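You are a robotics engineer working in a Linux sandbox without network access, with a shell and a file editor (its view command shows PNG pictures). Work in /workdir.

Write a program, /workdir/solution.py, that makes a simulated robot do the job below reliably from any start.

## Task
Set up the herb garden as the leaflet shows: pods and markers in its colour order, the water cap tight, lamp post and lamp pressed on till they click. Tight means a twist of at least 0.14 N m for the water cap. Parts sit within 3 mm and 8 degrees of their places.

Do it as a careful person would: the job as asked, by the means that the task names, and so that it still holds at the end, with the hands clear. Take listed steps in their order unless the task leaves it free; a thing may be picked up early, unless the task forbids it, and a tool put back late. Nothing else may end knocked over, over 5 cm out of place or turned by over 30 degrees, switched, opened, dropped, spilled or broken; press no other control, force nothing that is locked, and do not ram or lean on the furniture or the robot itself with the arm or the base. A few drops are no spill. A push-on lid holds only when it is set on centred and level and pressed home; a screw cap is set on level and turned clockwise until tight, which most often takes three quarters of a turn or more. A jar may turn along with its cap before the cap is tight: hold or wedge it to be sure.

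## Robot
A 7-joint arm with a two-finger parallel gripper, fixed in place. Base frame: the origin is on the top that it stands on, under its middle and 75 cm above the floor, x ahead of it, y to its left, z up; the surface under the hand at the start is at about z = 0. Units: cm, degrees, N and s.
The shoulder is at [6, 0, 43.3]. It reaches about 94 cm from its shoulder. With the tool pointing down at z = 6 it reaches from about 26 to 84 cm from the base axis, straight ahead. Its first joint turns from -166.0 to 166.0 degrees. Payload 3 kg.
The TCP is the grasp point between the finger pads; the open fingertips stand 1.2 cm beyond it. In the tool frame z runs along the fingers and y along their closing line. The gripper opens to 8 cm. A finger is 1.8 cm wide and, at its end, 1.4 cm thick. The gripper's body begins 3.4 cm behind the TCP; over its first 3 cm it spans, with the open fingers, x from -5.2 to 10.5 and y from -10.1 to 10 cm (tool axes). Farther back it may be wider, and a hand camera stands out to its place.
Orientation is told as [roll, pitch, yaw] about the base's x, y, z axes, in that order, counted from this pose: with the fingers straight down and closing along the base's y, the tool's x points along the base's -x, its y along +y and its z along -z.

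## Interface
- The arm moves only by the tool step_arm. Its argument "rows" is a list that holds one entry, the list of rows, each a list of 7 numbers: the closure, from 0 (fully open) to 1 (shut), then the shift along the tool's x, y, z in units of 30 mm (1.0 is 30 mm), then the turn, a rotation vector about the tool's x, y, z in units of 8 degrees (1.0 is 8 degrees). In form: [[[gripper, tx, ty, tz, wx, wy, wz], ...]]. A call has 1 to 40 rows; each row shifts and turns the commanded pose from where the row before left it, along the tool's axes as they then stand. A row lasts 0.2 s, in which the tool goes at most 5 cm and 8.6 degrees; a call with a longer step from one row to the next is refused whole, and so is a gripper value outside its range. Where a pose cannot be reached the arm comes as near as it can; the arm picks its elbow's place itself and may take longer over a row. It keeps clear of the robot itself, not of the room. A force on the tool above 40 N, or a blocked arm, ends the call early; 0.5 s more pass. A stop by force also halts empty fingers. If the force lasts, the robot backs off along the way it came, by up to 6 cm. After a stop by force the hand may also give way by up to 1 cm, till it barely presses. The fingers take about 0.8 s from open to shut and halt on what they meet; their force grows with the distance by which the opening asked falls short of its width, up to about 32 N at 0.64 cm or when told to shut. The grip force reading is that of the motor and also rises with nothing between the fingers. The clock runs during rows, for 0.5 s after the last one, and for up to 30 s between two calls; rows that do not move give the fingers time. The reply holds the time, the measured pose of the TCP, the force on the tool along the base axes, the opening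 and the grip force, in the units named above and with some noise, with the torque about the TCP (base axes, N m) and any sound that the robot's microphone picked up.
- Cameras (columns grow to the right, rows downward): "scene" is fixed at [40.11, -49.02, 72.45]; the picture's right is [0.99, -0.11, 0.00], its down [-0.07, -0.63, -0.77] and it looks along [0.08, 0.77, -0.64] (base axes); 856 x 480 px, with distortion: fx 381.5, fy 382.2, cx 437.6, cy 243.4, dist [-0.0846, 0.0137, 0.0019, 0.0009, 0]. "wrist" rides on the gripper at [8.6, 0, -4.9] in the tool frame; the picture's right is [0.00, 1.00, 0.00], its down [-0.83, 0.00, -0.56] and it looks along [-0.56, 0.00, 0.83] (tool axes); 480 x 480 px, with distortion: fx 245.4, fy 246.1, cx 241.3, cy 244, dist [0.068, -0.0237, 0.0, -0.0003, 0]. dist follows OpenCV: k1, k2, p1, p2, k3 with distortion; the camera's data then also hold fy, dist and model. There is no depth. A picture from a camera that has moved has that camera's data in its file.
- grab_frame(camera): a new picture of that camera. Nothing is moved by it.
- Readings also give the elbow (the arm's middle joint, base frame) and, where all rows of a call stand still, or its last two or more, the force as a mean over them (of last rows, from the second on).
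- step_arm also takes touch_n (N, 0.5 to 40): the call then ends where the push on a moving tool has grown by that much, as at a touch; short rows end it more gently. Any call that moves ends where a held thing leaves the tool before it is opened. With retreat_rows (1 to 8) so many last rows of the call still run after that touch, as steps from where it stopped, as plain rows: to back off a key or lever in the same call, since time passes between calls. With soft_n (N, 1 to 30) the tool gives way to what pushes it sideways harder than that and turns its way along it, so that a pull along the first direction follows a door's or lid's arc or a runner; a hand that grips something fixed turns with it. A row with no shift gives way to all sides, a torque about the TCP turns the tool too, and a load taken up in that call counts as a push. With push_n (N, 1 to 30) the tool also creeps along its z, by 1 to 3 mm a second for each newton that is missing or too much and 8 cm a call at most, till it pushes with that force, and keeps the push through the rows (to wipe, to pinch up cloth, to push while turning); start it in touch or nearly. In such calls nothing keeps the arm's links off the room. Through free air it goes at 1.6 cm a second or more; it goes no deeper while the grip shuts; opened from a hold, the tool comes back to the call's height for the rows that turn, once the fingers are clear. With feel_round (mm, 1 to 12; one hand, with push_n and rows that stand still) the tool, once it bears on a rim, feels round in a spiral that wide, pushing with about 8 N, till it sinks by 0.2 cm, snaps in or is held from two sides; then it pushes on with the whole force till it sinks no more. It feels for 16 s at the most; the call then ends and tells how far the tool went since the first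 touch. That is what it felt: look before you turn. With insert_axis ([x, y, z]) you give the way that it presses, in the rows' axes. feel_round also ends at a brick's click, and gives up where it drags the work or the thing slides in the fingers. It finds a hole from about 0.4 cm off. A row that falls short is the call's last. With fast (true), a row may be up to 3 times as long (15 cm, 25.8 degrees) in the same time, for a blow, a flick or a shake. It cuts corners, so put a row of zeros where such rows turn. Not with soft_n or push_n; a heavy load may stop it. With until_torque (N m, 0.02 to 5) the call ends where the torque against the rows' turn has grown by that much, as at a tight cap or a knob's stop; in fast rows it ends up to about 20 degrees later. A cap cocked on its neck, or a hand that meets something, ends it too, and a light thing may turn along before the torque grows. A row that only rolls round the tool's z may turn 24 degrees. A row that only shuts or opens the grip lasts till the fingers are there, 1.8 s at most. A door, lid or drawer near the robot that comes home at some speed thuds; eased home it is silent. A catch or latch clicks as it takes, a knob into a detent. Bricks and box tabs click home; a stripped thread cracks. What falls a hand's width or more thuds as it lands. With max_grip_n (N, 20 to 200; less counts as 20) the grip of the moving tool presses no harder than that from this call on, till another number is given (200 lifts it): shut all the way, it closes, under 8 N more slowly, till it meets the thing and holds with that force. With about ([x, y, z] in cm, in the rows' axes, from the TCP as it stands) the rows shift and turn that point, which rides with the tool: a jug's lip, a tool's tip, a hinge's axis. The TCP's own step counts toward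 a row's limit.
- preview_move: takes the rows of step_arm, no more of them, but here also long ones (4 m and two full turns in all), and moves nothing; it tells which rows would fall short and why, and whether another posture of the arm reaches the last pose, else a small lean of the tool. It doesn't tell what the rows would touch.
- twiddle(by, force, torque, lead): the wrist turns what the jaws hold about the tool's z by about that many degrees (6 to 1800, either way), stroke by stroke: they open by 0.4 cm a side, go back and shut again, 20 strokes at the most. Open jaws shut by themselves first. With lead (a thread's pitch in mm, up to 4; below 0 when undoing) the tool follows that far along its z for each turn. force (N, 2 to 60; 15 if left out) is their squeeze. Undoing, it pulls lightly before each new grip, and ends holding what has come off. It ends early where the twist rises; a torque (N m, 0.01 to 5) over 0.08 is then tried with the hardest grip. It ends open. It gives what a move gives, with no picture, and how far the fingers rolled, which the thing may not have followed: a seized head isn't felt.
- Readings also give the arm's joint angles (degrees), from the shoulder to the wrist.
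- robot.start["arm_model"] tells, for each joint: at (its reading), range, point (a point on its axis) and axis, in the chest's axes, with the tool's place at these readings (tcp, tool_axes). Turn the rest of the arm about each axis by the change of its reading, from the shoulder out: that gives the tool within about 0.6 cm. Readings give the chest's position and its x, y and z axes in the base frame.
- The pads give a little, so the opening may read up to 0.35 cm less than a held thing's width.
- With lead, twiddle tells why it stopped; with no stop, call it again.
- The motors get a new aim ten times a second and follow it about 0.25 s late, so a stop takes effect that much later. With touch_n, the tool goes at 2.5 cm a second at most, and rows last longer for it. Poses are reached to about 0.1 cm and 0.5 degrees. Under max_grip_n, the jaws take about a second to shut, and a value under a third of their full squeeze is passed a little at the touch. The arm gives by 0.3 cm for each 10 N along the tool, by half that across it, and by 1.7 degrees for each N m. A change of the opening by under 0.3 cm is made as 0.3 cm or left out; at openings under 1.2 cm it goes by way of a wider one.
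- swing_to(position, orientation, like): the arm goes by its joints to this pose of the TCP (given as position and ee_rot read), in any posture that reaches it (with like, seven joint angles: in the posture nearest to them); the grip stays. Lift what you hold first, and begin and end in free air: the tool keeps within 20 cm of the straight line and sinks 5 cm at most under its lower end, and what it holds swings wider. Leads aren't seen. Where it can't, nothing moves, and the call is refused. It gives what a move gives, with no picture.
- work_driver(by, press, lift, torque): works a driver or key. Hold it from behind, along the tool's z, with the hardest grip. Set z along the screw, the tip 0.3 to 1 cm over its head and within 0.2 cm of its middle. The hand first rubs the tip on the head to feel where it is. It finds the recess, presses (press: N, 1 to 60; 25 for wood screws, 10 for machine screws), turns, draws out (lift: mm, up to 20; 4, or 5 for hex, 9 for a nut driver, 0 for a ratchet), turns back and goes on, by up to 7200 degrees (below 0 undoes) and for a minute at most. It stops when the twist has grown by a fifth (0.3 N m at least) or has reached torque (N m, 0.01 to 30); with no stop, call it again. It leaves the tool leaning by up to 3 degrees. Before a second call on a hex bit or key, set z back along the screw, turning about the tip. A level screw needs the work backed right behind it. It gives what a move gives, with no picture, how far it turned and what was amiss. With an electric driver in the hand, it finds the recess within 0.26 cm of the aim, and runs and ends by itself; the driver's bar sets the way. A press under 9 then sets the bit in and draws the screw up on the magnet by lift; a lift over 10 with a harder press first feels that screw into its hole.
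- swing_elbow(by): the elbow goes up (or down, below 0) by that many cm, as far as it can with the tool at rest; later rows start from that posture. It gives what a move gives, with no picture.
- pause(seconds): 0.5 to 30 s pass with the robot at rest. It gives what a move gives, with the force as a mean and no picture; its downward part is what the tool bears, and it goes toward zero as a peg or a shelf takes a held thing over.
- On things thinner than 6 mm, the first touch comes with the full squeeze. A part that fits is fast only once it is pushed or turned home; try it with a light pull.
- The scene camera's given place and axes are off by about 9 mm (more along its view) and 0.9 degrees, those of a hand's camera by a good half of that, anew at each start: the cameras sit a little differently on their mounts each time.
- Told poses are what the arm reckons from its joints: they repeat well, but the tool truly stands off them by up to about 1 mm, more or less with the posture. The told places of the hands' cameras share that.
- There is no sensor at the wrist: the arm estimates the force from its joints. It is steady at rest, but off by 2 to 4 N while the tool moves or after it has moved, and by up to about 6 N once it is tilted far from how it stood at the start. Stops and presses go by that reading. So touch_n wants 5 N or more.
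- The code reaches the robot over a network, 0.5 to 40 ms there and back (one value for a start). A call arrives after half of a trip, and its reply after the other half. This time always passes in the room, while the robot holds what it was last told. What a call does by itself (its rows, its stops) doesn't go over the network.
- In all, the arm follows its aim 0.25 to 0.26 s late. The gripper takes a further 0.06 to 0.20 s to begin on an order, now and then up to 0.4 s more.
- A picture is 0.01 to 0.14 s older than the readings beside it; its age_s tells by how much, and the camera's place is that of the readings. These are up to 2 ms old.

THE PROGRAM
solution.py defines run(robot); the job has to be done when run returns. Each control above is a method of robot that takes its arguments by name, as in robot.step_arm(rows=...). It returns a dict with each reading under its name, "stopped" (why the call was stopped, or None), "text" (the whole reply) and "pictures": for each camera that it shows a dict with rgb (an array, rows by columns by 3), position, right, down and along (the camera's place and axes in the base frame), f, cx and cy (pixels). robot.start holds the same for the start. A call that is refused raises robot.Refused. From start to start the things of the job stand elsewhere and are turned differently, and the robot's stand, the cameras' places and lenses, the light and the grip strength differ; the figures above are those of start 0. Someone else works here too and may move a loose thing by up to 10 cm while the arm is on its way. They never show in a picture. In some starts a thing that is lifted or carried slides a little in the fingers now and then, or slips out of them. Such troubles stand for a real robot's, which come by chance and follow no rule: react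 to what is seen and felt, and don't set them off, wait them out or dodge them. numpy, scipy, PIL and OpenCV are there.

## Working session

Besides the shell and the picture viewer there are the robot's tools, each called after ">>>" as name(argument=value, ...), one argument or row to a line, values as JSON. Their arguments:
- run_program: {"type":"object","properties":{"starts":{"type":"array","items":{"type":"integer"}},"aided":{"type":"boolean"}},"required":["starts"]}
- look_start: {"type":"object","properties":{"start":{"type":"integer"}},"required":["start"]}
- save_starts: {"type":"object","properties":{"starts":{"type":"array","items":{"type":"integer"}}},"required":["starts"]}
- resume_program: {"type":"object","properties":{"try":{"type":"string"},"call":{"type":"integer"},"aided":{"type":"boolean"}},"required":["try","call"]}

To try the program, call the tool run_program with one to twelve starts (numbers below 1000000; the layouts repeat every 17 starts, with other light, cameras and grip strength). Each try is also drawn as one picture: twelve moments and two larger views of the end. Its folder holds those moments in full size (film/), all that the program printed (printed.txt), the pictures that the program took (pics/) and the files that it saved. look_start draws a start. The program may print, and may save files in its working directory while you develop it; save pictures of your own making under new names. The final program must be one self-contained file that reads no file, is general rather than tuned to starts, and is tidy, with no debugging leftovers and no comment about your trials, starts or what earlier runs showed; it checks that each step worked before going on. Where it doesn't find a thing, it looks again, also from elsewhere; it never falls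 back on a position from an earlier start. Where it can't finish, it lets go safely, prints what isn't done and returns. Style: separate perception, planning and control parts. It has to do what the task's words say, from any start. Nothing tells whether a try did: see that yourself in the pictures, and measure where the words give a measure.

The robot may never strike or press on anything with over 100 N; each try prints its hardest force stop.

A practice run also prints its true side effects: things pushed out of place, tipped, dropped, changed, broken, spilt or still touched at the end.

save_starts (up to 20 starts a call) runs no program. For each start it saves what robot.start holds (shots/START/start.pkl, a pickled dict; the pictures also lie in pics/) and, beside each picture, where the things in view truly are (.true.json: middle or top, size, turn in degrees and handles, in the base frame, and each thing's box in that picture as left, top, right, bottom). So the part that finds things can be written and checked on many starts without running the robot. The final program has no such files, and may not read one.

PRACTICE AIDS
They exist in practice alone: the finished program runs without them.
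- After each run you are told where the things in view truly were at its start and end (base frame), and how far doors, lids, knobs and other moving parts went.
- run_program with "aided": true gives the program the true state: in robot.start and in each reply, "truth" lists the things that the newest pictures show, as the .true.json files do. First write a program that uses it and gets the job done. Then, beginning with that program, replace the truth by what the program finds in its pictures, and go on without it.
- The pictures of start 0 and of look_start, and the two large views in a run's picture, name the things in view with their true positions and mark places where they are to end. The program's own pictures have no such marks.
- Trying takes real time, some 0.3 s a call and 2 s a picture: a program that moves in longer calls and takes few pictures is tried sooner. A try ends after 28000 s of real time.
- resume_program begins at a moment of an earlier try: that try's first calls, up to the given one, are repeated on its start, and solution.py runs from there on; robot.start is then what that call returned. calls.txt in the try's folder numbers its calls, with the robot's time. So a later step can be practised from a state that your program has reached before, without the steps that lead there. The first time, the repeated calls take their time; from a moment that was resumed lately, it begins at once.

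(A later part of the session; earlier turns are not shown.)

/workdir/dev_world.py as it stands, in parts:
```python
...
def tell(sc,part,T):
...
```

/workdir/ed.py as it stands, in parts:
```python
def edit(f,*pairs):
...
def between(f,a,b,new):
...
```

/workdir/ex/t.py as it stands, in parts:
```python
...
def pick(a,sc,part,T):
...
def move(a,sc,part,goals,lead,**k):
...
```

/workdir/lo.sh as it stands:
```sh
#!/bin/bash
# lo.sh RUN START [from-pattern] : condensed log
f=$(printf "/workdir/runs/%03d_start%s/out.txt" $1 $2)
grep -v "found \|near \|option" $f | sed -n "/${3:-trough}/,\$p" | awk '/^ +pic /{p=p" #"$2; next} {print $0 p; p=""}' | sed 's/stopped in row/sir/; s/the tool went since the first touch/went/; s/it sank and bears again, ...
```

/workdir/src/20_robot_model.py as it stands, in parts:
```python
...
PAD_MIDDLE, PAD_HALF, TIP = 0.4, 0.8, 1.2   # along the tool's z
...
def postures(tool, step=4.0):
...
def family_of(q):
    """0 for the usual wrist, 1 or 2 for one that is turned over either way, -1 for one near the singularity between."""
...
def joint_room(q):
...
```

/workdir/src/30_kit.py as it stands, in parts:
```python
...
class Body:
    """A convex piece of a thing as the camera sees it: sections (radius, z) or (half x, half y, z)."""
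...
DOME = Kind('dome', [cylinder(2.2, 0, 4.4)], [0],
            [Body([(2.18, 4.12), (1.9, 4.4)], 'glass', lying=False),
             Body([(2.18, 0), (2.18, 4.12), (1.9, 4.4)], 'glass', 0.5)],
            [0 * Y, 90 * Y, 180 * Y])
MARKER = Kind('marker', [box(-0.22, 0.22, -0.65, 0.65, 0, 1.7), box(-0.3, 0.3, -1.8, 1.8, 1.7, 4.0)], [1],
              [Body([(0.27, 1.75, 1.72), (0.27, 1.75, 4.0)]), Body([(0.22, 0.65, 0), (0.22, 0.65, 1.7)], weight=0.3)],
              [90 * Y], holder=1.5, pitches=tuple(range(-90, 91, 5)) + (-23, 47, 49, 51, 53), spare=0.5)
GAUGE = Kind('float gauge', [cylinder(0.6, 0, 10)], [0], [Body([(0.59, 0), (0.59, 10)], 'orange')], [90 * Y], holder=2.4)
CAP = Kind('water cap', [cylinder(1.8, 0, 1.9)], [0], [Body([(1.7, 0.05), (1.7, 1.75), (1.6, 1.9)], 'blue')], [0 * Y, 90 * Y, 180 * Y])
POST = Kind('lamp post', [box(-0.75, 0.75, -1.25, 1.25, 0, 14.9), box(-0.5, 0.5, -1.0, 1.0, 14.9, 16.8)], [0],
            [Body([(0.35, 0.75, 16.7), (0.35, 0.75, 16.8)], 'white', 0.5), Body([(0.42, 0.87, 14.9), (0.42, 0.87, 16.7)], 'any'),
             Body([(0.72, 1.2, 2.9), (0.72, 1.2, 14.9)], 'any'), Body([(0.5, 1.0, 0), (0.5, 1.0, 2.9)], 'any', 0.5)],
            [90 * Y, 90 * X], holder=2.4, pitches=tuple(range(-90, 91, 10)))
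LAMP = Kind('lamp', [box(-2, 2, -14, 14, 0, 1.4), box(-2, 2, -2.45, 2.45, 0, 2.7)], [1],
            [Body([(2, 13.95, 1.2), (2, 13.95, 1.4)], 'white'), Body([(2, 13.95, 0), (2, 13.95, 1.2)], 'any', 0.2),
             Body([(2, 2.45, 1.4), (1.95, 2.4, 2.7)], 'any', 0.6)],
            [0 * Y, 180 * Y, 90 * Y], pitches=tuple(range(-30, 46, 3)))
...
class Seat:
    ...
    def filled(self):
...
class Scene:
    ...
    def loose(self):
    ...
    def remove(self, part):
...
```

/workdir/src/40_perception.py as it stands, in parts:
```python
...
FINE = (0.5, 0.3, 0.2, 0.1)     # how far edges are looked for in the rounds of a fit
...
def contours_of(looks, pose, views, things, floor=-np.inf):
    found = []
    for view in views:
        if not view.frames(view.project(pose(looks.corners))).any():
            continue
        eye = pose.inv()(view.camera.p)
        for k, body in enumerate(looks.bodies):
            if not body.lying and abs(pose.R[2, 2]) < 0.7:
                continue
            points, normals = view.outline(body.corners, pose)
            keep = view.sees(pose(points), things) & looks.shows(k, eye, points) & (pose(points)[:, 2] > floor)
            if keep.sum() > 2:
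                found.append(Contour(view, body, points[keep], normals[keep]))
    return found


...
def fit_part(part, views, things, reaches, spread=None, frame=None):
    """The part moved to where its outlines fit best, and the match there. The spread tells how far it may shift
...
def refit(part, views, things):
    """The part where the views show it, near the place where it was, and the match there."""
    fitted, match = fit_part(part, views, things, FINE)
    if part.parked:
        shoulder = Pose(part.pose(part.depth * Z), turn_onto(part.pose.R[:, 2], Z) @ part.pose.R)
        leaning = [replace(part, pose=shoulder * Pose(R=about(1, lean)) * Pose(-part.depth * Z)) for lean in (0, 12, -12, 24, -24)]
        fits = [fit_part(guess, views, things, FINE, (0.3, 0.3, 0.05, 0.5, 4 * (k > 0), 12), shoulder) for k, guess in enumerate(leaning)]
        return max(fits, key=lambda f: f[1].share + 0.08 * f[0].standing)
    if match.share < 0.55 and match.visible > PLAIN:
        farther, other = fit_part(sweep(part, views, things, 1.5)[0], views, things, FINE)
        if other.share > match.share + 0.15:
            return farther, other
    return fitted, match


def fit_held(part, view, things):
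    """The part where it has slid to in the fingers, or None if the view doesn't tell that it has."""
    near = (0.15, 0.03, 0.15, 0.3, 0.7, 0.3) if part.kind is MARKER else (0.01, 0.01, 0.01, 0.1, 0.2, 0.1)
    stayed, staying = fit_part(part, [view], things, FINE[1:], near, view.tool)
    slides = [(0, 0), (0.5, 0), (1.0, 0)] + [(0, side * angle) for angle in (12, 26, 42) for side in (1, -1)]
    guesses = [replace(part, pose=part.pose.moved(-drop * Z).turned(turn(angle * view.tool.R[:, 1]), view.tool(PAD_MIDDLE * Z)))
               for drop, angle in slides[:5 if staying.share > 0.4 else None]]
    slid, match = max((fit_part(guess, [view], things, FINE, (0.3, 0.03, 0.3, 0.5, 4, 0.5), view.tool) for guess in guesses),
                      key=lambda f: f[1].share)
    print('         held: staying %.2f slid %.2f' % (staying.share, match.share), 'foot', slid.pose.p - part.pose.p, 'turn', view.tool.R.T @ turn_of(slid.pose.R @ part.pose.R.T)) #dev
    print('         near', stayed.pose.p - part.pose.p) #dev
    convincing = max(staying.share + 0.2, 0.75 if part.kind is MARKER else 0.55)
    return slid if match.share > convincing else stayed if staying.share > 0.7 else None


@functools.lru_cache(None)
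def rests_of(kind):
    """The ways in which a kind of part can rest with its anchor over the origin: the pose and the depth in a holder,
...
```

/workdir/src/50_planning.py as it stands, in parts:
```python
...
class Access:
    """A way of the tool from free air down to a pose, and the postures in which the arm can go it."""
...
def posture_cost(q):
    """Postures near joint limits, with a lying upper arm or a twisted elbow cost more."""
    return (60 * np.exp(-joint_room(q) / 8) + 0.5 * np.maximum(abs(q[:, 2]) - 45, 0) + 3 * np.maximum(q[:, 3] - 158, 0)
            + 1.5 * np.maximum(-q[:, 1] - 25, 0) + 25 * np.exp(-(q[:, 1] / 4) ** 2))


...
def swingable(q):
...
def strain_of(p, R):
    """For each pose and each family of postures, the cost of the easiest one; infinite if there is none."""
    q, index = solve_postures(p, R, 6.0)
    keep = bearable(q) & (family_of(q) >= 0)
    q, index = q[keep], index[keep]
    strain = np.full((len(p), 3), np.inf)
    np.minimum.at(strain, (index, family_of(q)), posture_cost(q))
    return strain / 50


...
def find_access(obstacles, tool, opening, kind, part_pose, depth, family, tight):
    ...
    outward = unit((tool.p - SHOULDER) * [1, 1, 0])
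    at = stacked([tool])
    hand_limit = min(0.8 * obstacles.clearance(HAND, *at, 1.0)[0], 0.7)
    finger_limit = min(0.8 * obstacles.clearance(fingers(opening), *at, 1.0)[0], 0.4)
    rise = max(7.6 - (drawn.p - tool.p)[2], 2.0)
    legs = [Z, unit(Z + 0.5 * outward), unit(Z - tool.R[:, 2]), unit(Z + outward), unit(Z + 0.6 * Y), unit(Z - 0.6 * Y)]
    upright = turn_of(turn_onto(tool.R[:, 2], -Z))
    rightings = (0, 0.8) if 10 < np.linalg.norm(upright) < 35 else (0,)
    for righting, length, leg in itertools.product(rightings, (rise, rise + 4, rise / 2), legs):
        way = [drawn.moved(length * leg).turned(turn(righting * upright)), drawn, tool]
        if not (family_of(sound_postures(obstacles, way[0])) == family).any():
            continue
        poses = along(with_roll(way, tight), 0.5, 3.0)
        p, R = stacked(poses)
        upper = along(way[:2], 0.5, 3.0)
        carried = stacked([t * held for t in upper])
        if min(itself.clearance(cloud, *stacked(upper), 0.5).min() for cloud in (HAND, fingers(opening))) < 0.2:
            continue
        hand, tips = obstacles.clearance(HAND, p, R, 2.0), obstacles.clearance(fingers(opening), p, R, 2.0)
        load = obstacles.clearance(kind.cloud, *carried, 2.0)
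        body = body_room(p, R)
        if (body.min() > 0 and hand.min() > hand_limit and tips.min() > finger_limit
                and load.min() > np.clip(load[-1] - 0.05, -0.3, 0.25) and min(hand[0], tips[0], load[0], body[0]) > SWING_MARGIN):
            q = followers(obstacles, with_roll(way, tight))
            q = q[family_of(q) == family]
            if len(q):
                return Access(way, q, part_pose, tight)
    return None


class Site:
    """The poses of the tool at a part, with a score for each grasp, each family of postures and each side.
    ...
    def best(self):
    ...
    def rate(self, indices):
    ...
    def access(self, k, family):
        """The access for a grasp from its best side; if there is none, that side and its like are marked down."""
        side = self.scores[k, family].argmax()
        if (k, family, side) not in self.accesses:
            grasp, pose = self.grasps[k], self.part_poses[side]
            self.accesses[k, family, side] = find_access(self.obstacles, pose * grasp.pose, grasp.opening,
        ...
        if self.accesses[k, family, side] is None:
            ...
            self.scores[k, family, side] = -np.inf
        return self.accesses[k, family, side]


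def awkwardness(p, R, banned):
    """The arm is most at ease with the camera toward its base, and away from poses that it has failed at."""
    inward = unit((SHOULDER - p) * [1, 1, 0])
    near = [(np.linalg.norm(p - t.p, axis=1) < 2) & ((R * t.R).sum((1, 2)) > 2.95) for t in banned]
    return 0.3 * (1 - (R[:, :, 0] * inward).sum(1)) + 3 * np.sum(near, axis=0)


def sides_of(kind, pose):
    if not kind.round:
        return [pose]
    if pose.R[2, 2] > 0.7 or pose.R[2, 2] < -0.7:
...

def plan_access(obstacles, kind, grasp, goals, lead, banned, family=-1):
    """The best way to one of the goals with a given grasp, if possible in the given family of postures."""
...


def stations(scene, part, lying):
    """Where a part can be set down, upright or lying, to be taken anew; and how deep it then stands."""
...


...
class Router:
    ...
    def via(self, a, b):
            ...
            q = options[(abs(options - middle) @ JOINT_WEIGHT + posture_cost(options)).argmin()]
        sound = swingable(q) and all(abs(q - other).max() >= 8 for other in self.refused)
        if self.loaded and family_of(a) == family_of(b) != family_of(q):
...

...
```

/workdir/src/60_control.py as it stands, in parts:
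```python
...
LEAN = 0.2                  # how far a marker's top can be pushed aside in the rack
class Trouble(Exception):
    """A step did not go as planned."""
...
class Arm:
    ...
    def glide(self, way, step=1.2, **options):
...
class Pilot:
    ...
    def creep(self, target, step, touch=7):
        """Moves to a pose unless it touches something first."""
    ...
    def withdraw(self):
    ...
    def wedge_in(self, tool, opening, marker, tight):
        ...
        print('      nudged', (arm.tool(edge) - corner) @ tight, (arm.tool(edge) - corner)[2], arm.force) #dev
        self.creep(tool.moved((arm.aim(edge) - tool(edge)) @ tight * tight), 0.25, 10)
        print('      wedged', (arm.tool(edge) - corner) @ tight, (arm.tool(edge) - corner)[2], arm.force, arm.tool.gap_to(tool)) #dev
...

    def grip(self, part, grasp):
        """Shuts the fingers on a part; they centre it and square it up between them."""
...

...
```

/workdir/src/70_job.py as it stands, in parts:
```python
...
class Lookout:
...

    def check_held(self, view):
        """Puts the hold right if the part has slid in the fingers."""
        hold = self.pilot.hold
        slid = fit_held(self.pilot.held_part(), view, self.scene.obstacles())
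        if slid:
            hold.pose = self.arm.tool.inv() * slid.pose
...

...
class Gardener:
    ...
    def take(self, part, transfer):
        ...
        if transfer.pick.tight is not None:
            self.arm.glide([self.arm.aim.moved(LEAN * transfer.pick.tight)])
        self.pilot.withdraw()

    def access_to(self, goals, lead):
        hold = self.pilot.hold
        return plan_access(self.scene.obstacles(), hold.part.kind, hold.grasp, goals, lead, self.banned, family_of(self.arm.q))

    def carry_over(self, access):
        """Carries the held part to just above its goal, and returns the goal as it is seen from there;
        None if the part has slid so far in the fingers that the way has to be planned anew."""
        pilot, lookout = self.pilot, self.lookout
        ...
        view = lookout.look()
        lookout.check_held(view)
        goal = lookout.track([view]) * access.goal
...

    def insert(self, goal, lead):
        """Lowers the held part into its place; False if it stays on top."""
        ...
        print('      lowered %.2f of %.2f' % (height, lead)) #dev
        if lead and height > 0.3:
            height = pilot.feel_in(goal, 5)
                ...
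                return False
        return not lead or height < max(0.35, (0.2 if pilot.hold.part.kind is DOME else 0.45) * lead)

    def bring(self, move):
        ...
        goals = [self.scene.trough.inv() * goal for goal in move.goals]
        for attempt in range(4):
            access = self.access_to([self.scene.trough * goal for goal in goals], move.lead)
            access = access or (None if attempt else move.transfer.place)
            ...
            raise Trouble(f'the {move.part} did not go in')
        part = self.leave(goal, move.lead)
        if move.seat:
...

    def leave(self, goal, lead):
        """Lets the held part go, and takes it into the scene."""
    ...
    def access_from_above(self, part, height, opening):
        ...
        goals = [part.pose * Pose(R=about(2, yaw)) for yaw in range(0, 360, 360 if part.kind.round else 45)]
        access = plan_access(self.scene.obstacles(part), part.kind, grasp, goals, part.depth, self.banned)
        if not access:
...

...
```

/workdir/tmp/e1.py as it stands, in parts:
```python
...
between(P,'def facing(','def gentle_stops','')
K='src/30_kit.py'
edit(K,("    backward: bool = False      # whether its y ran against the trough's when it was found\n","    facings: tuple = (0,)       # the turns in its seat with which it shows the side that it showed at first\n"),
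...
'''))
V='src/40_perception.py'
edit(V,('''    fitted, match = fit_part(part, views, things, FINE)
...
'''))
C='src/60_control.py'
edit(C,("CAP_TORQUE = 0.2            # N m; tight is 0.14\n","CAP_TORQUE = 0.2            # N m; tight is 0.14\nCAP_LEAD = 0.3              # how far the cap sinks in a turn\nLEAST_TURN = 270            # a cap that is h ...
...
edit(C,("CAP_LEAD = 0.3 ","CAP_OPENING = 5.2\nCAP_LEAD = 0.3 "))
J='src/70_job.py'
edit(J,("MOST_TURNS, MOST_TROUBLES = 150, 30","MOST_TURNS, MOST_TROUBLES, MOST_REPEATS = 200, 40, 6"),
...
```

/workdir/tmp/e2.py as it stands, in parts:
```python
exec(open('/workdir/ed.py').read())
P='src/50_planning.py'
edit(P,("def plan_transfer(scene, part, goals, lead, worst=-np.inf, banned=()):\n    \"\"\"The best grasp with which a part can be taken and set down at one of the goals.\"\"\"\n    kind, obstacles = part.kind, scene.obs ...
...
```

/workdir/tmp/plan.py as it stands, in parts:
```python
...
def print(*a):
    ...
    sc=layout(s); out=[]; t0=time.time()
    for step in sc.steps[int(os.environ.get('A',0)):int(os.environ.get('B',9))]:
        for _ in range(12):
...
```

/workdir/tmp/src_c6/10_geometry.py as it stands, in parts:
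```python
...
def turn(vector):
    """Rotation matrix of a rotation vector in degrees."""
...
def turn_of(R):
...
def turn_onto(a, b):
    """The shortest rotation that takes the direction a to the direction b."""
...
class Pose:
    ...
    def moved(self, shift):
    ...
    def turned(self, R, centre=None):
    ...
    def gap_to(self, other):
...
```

View /workdir/tmp/m.png

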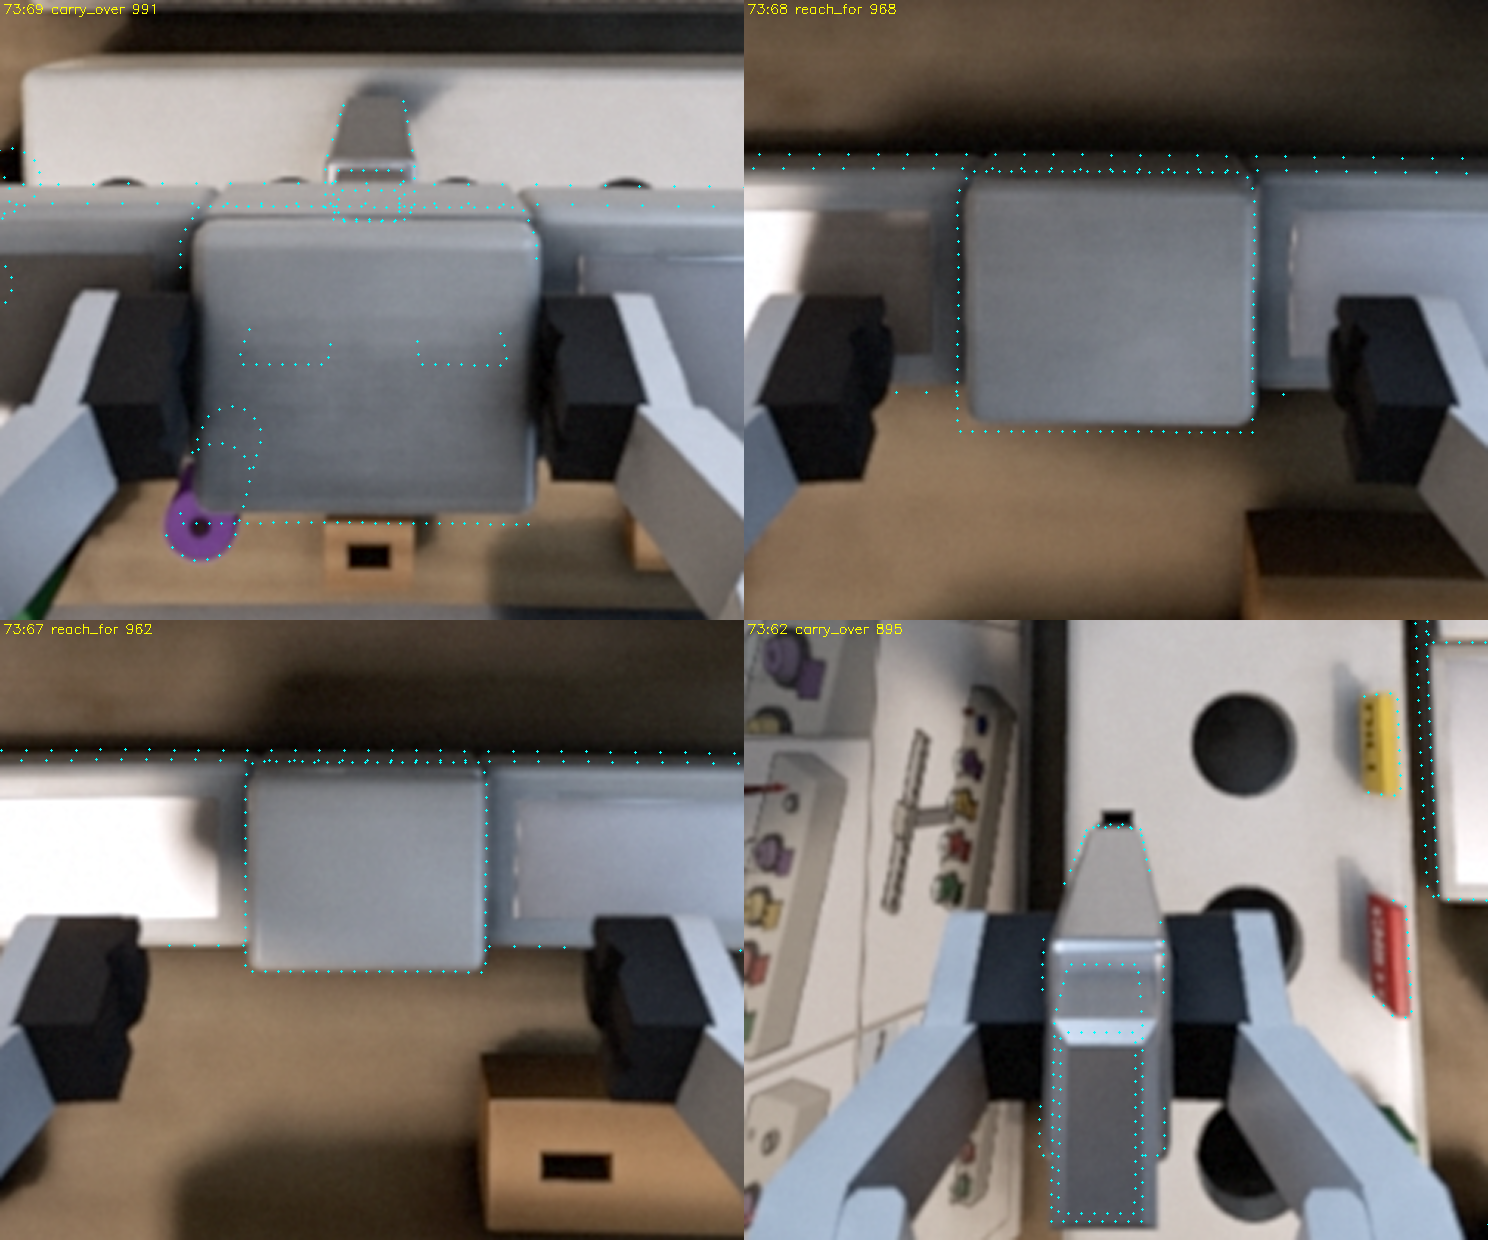

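```bash
cd /workdir
cat > tmp/e3.py <<'E'
exec(open('/workdir/ed.py').read())
K='src/30_kit.py'; V='src/40_perception.py'; P='src/50_planning.py'; C='src/60_control.py'; J='src/70_job.py'
edit(K,("[Body([(1.7, 0.05), (1.7, 1.75), (1.6, 1.9)], 'blue')]","[Body([(1.76, 0.05), (1.76, 1.75), (1.7, 1.9)], 'blue')]"),
 ("[Body([(0.35, 0.75, 16.7), (0.35, 0.75, 16.8)], 'white', 0.5), Body([(0.42, 0.87, 14.9), (0.42, 0.87, 16.7)], 'any'),\n             Body([(0.72, 1.2, 2.9), (0.72, 1.2, 14.9)], 'any')",
  "[Body([(0.42, 0.87, 16.7), (0.42, 0.87, 16.8)], 'white', 0.5), Body([(0.48, 0.95, 14.9), (0.48, 0.95, 16.7)], 'any'),\n             Body([(0.74, 1.22, 2.9), (0.74, 1.22, 14.9)], 'any')"),
 ("[Body([(2, 13.95, 1.2), (2, 13.95, 1.4)], 'white'), Body([(2, 13.95, 0), (2, 13.95, 1.2)], 'any', 0.2),\n             Body([(2, 2.45, 1.4), (1.95, 2.4, 2.7)], 'any', 0.6)]",
  "[Body([(1.96, 13.95, 1.2), (1.88, 13.9, 1.4)], 'white'), Body([(1.95, 13.95, 0.05), (1.96, 13.95, 1.2)], 'any', 0.2),\n             Body([(1.9, 2.42, 1.4), (1.94, 2.42, 2.52), (1.84, 2.32, 2.7)], 'any', 0.6)]"),
 ("Body([(0.59, 0), (0.59, 10)], 'orange')","Body([(0.59, 0), (0.59, 9.92)], 'orange')"))
between(V,'def fit_held(','@functools.lru_cache(None)\ndef rests_of','''def fit_held(part, view, things, suspect):
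    """The part where the view shows it in the fingers, or None if it doesn't tell. Unless the part is
    suspected to have slid, it takes clear evidence to believe that it has."""
    closing, pivot = view.tool.R[:, 1], view.tool(PAD_MIDDLE * Z)
    level = Pose(pivot, turn_onto(Y, closing * [1, 1, 0] + 1e-6))
    near = (0.1, 0.03, 0.02, 0.2, 1.0, 0.2) if part.kind in (MARKER, CAP) else (0.01, 0.01, 0.01, 0.1, 0.2, 0.1)
    stayed, staying = fit_part(part, [view], things, FINE[1:], near, level)
    slides = [(0, 0), (0.5, 0), (1.0, 0)] + [(0, side * angle) for angle in (12, 26, 42) for side in (1, -1)]
    guesses = [replace(part, pose=part.pose.moved(-drop * Z).turned(turn(angle * closing), pivot))
               for drop, angle in slides[:5 if staying.share > 0.4 else None]]
    slid, match = max((fit_part(guess, [view], things, FINE, (0.3, 0.03, 0.3, 0.5, 4, 0.5), level) for guess in guesses),
                      key=lambda f: f[1].share - 0.006 * part.pose.gap_to(f[0].pose)[1])
    print('         held: staying %.2f slid %.2f' % (staying.share, match.share), 'foot', slid.pose.p - part.pose.p, 'turn', view.tool.R.T @ turn_of(slid.pose.R @ part.pose.R.T), 'stayed', stayed.pose.p - part.pose.p) #dev
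    convincing = max(staying.share + (0.15 if suspect else 0.33), 0.72 if part.kind is MARKER else 0.55)
    return slid if match.share > convincing else stayed if staying.share > 0.7 else None


''')
edit(V,("return max(fits, key=lambda f: f[1].share + 0.08 * f[0].standing)","return max(fits, key=lambda f: f[1].share + 0.15 * f[0].standing)"),
 ("for lean in (0, 12, -12, 24, -24)]","for lean in (0, 18, -18, 28, -28)]"))
edit(J,("def check_held(self, view):","def check_held(self, view, suspect):"),("view, self.scene.obstacles())\n        if slid:","view, self.scene.obstacles(), suspect)\n        if slid:"),
 ("def carry_over(self, access):","def carry_over(self, access, suspect=False):"),("lookout.check_held(view)","lookout.check_held(view, suspect)"))
between(J,'    def access_to(self, goals, lead):','    def carry_over(','''    def access_to(self, goals, lead):
        """A way to one of the goals; with a load the wrist is turned over only if there is no other."""
        hold, obstacles = self.pilot.hold, self.scene.obstacles()
        site = Site(obstacles, hold.part.kind, goals, lead, [hold.grasp], self.banned)
        return site.best_access([family_of(self.arm.q)]) or site.best_access(range(3))

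''')
between(J,'        for attempt in range(4):\n            access = self.access_to','        part = self.leave(goal','''        access, misses = move.transfer.place, 0
        for attempt in range(5):
            if attempt or family_of(self.arm.q) != family_of(access.postures[0]):
                access = self.access_to([self.scene.trough * goal for goal in goals], move.lead)
            try:
                goal = access and self.carry_over(access, misses > 0)
                if goal:
                    if move.seat:
                        move.seat.tried = True
                    if self.insert(goal, move.lead):
                        break
                    self.banned += access.way[2:] * (misses > 0)
                    misses += 1
                    pilot.withdraw()
            except NoWay as trouble:
                self.banned.append(trouble.pose)
        else:
            raise Trouble(f'the {move.part} did not go in')
''')
edit(J,("plan_access(self.scene.obstacles(part), part.kind, grasp, goals, part.depth, self.banned)","Site(self.scene.obstacles(part), part.kind, goals, part.depth, [grasp], self.banned).best_access(range(3))"),
 ("        return not lead or height < max(0.35, (0.2 if pilot.hold.part.kind is DOME else 0.45) * lead)","        return not lead or height < max(0.55, (0.2 if pilot.hold.part.kind is DOME else 0.45) * lead)"),
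 ("        if lead and height > 0.3:","        if lead and height > 0.3:"))
between(P,'def plan_access(','def stations(','')
edit(P,('''        return self.accesses[k, family, side]

''','''        return self.accesses[k, family, side]

    def best_access(self, families):
        """The best access with the first grasp, in one of the families of postures."""
        self.rate(np.array([0]))
        for _ in range(30):
            scores = np.where(np.isin(np.arange(3), families), self.best()[0], -np.inf)
            access = np.isfinite(scores).any() and self.access(0, scores.argmax())
            if access is not None:
                return access or None
        return None

'''),
 ('''    return (60 * np.exp(-joint_room(q) / 8) + 0.5 * np.maximum(abs(q[:, 2]) - 45, 0) + 3 * np.maximum(q[:, 3] - 158, 0)
            + 1.5 * np.maximum(-q[:, 1] - 25, 0) + 25 * np.exp(-(q[:, 1] / 4) ** 2))''',
 '''    return (100 * np.exp(-joint_room(q) / 6) + 0.5 * np.maximum(abs(q[:, 2]) - 45, 0) + 10 * np.maximum(q[:, 3] - 160, 0)
            + 1.5 * np.maximum(-q[:, 1] - 25, 0) + 25 * np.exp(-(q[:, 1] / 4) ** 2))'''),
 ("    return strain / 50\n","    return strain / 50 + [0, 0.4, 0.4]\n"),
 ("    for righting, length, leg in itertools.product(rightings","    found = []\n    for righting, length, leg in itertools.product(rightings"),
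 ('''            if len(q):
                return Access(way, q, part_pose, tight)
    return None
''','''            if len(q):
                found.append((posture_cost(q).min() + 3 * len(found), Access(way, q, part_pose, tight)))
                if found[-1][0] < 45 or len(found) > 4:
                    break
    return min(found, key=lambda f: f[0], default=(0, None))[1]
'''),
 ("        sound = swingable(q) and all(","        sound = swingable(q) and q[3] < 161 and all("))
between(C,"        self.creep(tool.moved((arm.aim(edge) - tool(edge))","    def grip(self",'''        entered = tool.moved((arm.aim(edge) - tool(edge)) @ tight * tight + max(-down - 0.4, 0) * Z)
        self.creep(entered, 0.25, 16)
        print('      entered', (arm.tool(edge) - corner) @ tight, (arm.tool(edge) - corner)[2], arm.force, arm.tool.gap_to(tool)) #dev
        if arm.tool(edge)[2] < corner[2] - 0.2:
            self.creep(tool.moved(-1.4 * LEAN * tight), 0.25, 16)
        print('      wedged', (arm.tool(edge) - corner) @ tight, (arm.tool(edge) - corner)[2], arm.force, arm.tool.gap_to(tool)) #dev
        if arm.tool(edge)[2] > tool(edge)[2] + 0.25:
            raise Trouble('the finger did not get in between the markers')

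''')
edit(J,("self.arm.glide([self.arm.aim.moved(LEAN * transfer.pick.tight)])","self.arm.glide([self.arm.aim.moved(1.4 * LEAN * transfer.pick.tight)])"))
s=open('/workdir/tmp/plan.py').read()
s=s.replace("    for step in sc.steps[int(os","""    A=int(os.environ.get('A',0))
    for step in sc.steps[:A]:
        for x in step:
            p=next((p for p in sc.loose() if (p.kind,p.colour)==(x.kind,x.colour)),None)
            if p: sc.parts.remove(p)
            x.part=x.filled(); sc.parts.append(x.part)
    for step in sc.steps[int(os""")
open('/workdir/tmp/plan.py','w').write(s)
E
python3 tmp/e3.py && ./build.sh ex/none.py && (V=1 S="2" A=3 B=8 timeout 500 python3 tmp/plan.py > tmp/p2.txt &  V=1 S="4" A=3 B=8 timeout 500 python3 tmp/plan.py > tmp/p4.txt; wait; cat tmp/p2.txt tmp/p4.txt | grep -v option | cut -c1-175 | sed 's/  */ /g')
```

```text
2476 solution.py
yellow marker score -4.26 merit 0.33 width 3.60
 pick p=[ 17.79 -10.8 5.78] yaw 180 pitch -10 roll 0 hand 0.63 tips -0.25 body 1.84 leg [0. 0. 5.5] 6 [-26. 19. 3. 162. 152. -10. 5.]
 place p=[34. 1.25 12.83] yaw 15 pitch -10 roll 0 hand 2.94 tips 1.56 body 6.88 leg [2.4 0.1 4.8] 3 [ -41. 10. 49. 150. 154. -15. -163.]
yellow marker score -2.25 merit 0.82 width 3.60
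 pick p=[34.2 1.31 12.41] yaw 15 pitch -0 roll 0 hand 2.21 tips 1.43 body 7.92 leg [0. 0. 5.3] 13 [ -36. 15. 46. 147. 155. -25. -163.]
 place p=[30.88 16.1 11.11] yaw 180 pitch -0 roll 0 hand 1.37 tips 1.11 body 14.83 leg [0. 0. 5.4] 12 [ 3. 17. 36. 144. 154. -24. 62.]
green marker score -3.74 merit 0.12 width 3.60
 pick p=[18.21 -5.78 5.36] yaw 5 pitch 51 roll 0 hand 0.78 tips -0.26 body 0.85 leg [ 2.2 -1.1 4.9] 30 [-70. 29. 45. 160. -44. 63. 20.]
 place p=[33.98 1.1 12.41] yaw -30 pitch 51 roll 0 hand 2.40 tips 1.08 body 15.35 leg [0. 0. 5.3] 56 [ 37. 18. -43. 145. 28. 76. -1.]
green marker score -1.39 merit 0.74 width 3.60
 pick p=[33.8 1.2 12.62] yaw -30 pitch -15 roll 0 hand 1.81 tips 1.16 body 8.27 leg [0. 0. 5.3] 22 [ 78. 7. -56. 158. 146. -11. -94.]
 place p=[31.3 30.5 11.32] yaw -0 pitch -15 roll 0 hand 2.15 tips 1.13 body 21.47 leg [0. 0. 5.4] 13 [ 71. 22. -8. 131. 152. -22. -91.]
purple marker score -6.56 merit -1.48 width 3.60
 pick p=[18.83 -0.8 5.78] yaw -0 pitch 51 roll 0 hand 0.61 tips -0.21 body 0.07 leg [ 2.5 -0.2 4.9] 34 [-70. 35. 52. 160. -39. 63. 29.]
 place p=[34.52 0.78 12.83] yaw -30 pitch 51 roll 0 hand 2.82 tips 1.46 body 15.88 leg [0. 0. 5.3] 56 [ 37. 18. -44. 144. 27. 77. -1.]
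purple marker score -1.13 merit 0.78 width 3.60
 pick p=[33.8 1.2 12.62] yaw -30 pitch -10 roll 0 hand 2.04 tips 1.24 body 8.49 leg [0. 0. 5.3] 5 [ 7. 5. 10. 155. 149. -16. -103.]
 place p=[31.3 8.9 11.32] yaw -0 pitch -10 roll 0 hand 1.86 tips 1.18 body 6.15 leg [0. 0. 5.4] 4 [ 33. 5. 0. 157. 150. -11. -118.]
red marker score -4.07 merit -0.47 width 3.60
 pick p=[18.62 4.15 5.78] yaw -5 pitch 49 roll 0 hand 1.02 tips 1.41 body 0.24 leg [2.3 0.8 4.9] 47 [-95. 81. 63. 157. -67. 93. 62.]
 place p=[34.34 0.89 12.83] yaw -30 pitch 49 roll 0 hand 3.00 tips 1.56 body 15.40 leg [0. 0. 5.3] 58 [ 31. 14. -38. 146. 25. 74. 2.]
red marker score -1.20 merit 0.78 width 3.60
 pick p=[33.8 1.2 12.62] yaw -30 pitch -10 roll 0 hand 2.04 tips 1.24 body 8.49 leg [0. 0. 5.3] 5 [ 7. 5. 10. 155. 149. -16. -103.]
 place p=[31.3 23.3 11.32] yaw -0 pitch -10 roll 0 hand 1.86 tips 1.18 body 16.20 leg [0. 0. 5.4] 13 [ 47. 16. 7. 141. 149. -20. -97.]
float gauge score -0.32 merit 0.43 width 1.20
 pick p=[ 22.85 -18. 10.8 ] yaw -30 pitch 35 roll 0 hand 3.00 tips 3.00 body 9.20 leg [0. 0. 4.6] 61 [ 57. 76. -80. 154. 62. 89. -61.]
 place p=[40.6 1.2 11.16] yaw -0 pitch 35 roll 0 hand 3.00 tips 0.86 body 18.98 leg [0. 0. 2.] 57 [ 43. 14. -41. 141. 10. 64. -7.]
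water cap score -5.90 merit 0.06 width 3.60
 pick p=[17.5 11.2 3.3] yaw -10 pitch 30 roll 0 hand 0.58 tips 0.52 body 1.98 leg [4.9 4.7 6.8] 8 [117. 41. -67. 162. 78. 65. -16.]
 place p=[33.8 1.2 11.7] yaw -40 pitch 30 roll 0 hand 2.29 tips 1.11 body 12.74 leg [0. 0. 5.6] 48 [-109. 80. 80. 155. -65. 81. 80.]
lamp post score -0.59 merit 0.23 width 1.50
 pick p=[17.5 20.13 13.5 ] yaw 90 pitch 50 roll 0 hand 3.00 tips 1.74 body 10.36 leg [0. 0. 4.6] 31 [ 33. 6. 37. 154. -19. 71. -4.]
 place p=[40.8 20.13 18.2 ] yaw 90 pitch 50 roll 0 hand 3.00 tips 3.00 body 25.59 leg [0. 0. 4.1] 46 [ 11. 16. 35. 131. -41. 82. -19.]
lamp score -5.08 merit 0.34 width 4.90
 pick p=[25.37 8.7 4.7 ] yaw -0 pitch -0 roll 0 hand 0.40 tips 2.30 body 1.86 leg [0. 0. 5.6] 17 [ 29. 18. 7. 158. 148. -4. -112.]
 place p=[ 43.5 -18.17 4.7 ] yaw -90 pitch -0 roll 0 hand 3.00 tips 2.30 body 23.57 leg [0. 0. 5.6] 6 [-38. 38. 17. 117. 157. -28. -94.]
lamp score 0.53 merit 1.26 width 4.90
 pick p=[ 43.5 -17.3 4.1] yaw -90 pitch -0 roll 0 hand 3.00 tips 1.70 body 23.13 leg [0. 0. 5.6] 33 [ 30. 33. -42. 144. 68. 24. 17.]
 place p=[40.8 19.7 23.7] yaw -0 pitch -0 roll 0 hand 3.00 tips 2.15 body 20.80 leg [0. 0. 5.1] 51 [ 71. -19. -43. 154. -20. 42. 44.]
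2 111s yel>st -4 24s, yel -2, gre>st -4 22s, gre -1, pur>st -7 19s, pur -1, red>st -4 12s, red -1, flo -0, wat -6, lam -1, lam>st -5 7s, lam 1
red marker score -2.24 merit 0.31 width 3.60
 pick p=[18.42 9.2 5.36] yaw -0 pitch 40 roll 0 hand 1.66 tips -0.25 body 1.36 leg [2. 1.5 4.9] 20 [121. 69. -69. 160. 79. 96. -34.]
 place p=[34.16 5.99 12.41] yaw -30 pitch 40 roll 0 hand 2.59 tips 1.06 body 14.83 leg [0. 0. 5.3] 61 [-40. 7. 41. 153. 18. 58. 17.]
red marker score -1.36 merit 0.78 width 3.60
 pick p=[33.8 6.2 12.62] yaw -30 pitch -10 roll 0 hand 2.04 tips 1.24 body 10.48 leg [0. 0. 5.3] 7 [ 19. 7. 9. 153. 147. -18. -91.]
 place p=[31.3 28.3 11.32] yaw -0 pitch -10 roll 0 hand 1.86 tips 1.18 body 20.39 leg [0. 0. 5.4] 12 [ 52. 21. 7. 133. 153. -24. -97.]
purple marker score -3.87 merit -0.47 width 3.60
 pick p=[18.62 4.2 5.78] yaw -0 pitch 49 roll 0 hand 1.01 tips -0.22 body 0.22 leg [2.3 0.8 4.9] 47 [ 82. 36. -56. 160. 48. 66. -28.]
 place p=[34.34 5.89 12.83] yaw -30 pitch 49 roll 0 hand 3.00 tips 1.43 body 16.12 leg [0. 0. 5.3] 56 [ 39. 14. -39. 146. 30. 73. 5.]
purple marker score -1.12 merit 0.78 width 3.60
 pick p=[33.8 6.2 12.62] yaw -30 pitch -10 roll 0 hand 2.04 tips 1.24 body 10.48 leg [0. 0. 5.3] 7 [ 19. 7. 9. 153. 147. -18. -91.]
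 place p=[31.3 13.9 11.32] yaw -0 pitch -10 roll 0 hand 1.86 tips 1.18 body 9.07 leg [0. 0. 5.4] 7 [ 34. 8. 10. 154. 143. -14. -100.]
green marker score -3.84 merit 0.12 width 3.60
 pick p=[18.42 -0.8 5.57] yaw 180 pitch -45 roll 0 hand 0.88 tips -0.25 body 2.77 leg [ 2.5 -0.2 4.9] 14 [-107. 84. 66. 159. -75. 104. -127.]
 place p=[34.01 5.84 12.62] yaw 120 pitch -45 roll 0 hand 3.00 tips 1.23 body 12.39 leg [0. 0. 5.3] 61 [ 58. 7. -63. 157. 48. 62. -166.]
green marker score -1.81 merit 0.74 width 3.60
 pick p=[33.8 6.2 12.62] yaw -60 pitch -15 roll 0 hand 1.93 tips 1.49 body 9.33 leg [0. 0. 5.3] 13 [ 53. 12. -21. 149. 151. -22. -61.]
 place p=[31.3 35.5 11.32] yaw -0 pitch -15 roll 0 hand 2.15 tips 1.13 body 25.13 leg [0. 0. 5.4] 8 [ 72. 27. -7. 121. 157. -27. -94.]
yellow marker score -6.25 merit 0.30 width 3.60
 pick p=[18.21 -5.82 5.78] yaw 175 pitch -15 roll 0 hand 0.48 tips 1.49 body 0.20 leg [ 2.2 -1.1 4.9] 15 [ 6. 27. -35. 157. -147. -17. -55.]
 place p=[33.65 6.05 12.83] yaw 45 pitch -15 roll 0 hand 3.00 tips 1.69 body 8.75 leg [0. 0. 5.3] 19 [ -59. 7. 53. 157. -146. -12. 95.]
yellow marker score -2.13 merit 0.95 width 3.60
 pick p=[33.95 6.35 12.41] yaw 45 pitch 5 roll 0 hand 2.88 tips 1.43 body 10.29 leg [0. 0. 2.7] 9 [ -3. 20. 23. 142. 157. -26. -184.]
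 place p=[31.09 21.1 11.11] yaw 180 pitch 5 roll 0 hand 1.54 tips 1.04 body 16.54 leg [0. 0. 5.4] 10 [ 26. 17. 23. 141. 152. -22. 74.]
float gauge score -0.58 merit 0.43 width 1.20
 pick p=[ 22.81 -13.06 10.8 ] yaw -40 pitch 35 roll 0 hand 3.00 tips 3.00 body 5.64 leg [0. 0. 4.6] 42 [ 66. 81. -81. 158. 67. 100. -52.]
 place p=[40.6 6.2 11.16] yaw -0 pitch 35 roll 0 hand 3.00 tips 0.86 body 19.57 leg [0. 0. 2.] 56 [ 51. 15. -42. 140. 15. 65. -4.]
water cap score -5.15 merit 0.06 width 3.60
 pick p=[17.5 16.2 3.3] yaw -10 pitch 30 roll 0 hand 0.58 tips 0.52 body 4.23 leg [3.9 5.5 6.8] 27 [ 93. 20. -41. 160. 65. 44. -1.]
 place p=[33.8 6.2 11.7] yaw -40 pitch 30 roll 0 hand 2.29 tips 1.11 body 14.02 leg [0. 0. 5.6] 50 [-101. 77. 79. 157. -64. 74. 86.]
lamp post score -0.34 merit 0.43 width 1.50
 pick p=[17.5 24.84 15.3 ] yaw 90 pitch 40 roll 0 hand 3.00 tips 3.00 body 12.90 leg [0. 0. 4.6] 28 [-20. 58. 87. 148. -53. 97. 29.]
 place p=[40.8 24.84 20. ] yaw 90 pitch 40 roll 0 hand 3.00 tips 3.00 body 28.34 leg [0. 0. 4.1] 47 [ 9. 13. 39. 130. -34. 76. -22.]
lamp score -4.36 merit 0.51 width 4.90
 pick p=[24.5 13.7 4.4] yaw 180 pitch 30 roll 0 hand 1.30 tips 1.71 body 4.96 leg [0. 2.9 4.8] 12 [ 113. 29. -49. 161. -151. 14. 41.]
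 place p=[40.8 24.7 24. ] yaw 180 pitch 30 roll 0 hand 3.00 tips 2.15 body 24.43 leg [1.9 1.3 4.6] 22 [ 117. 29. -84. 129. -156. -25. 20.]
4 138s red>st -2 37s, red -1, pur>st -4 31s, pur -1, gre>st -4 28s, gre -2, yel>st -6 8s, yel -2 7s, flo -1, wat -5, lam -0, lam -4 5s
```

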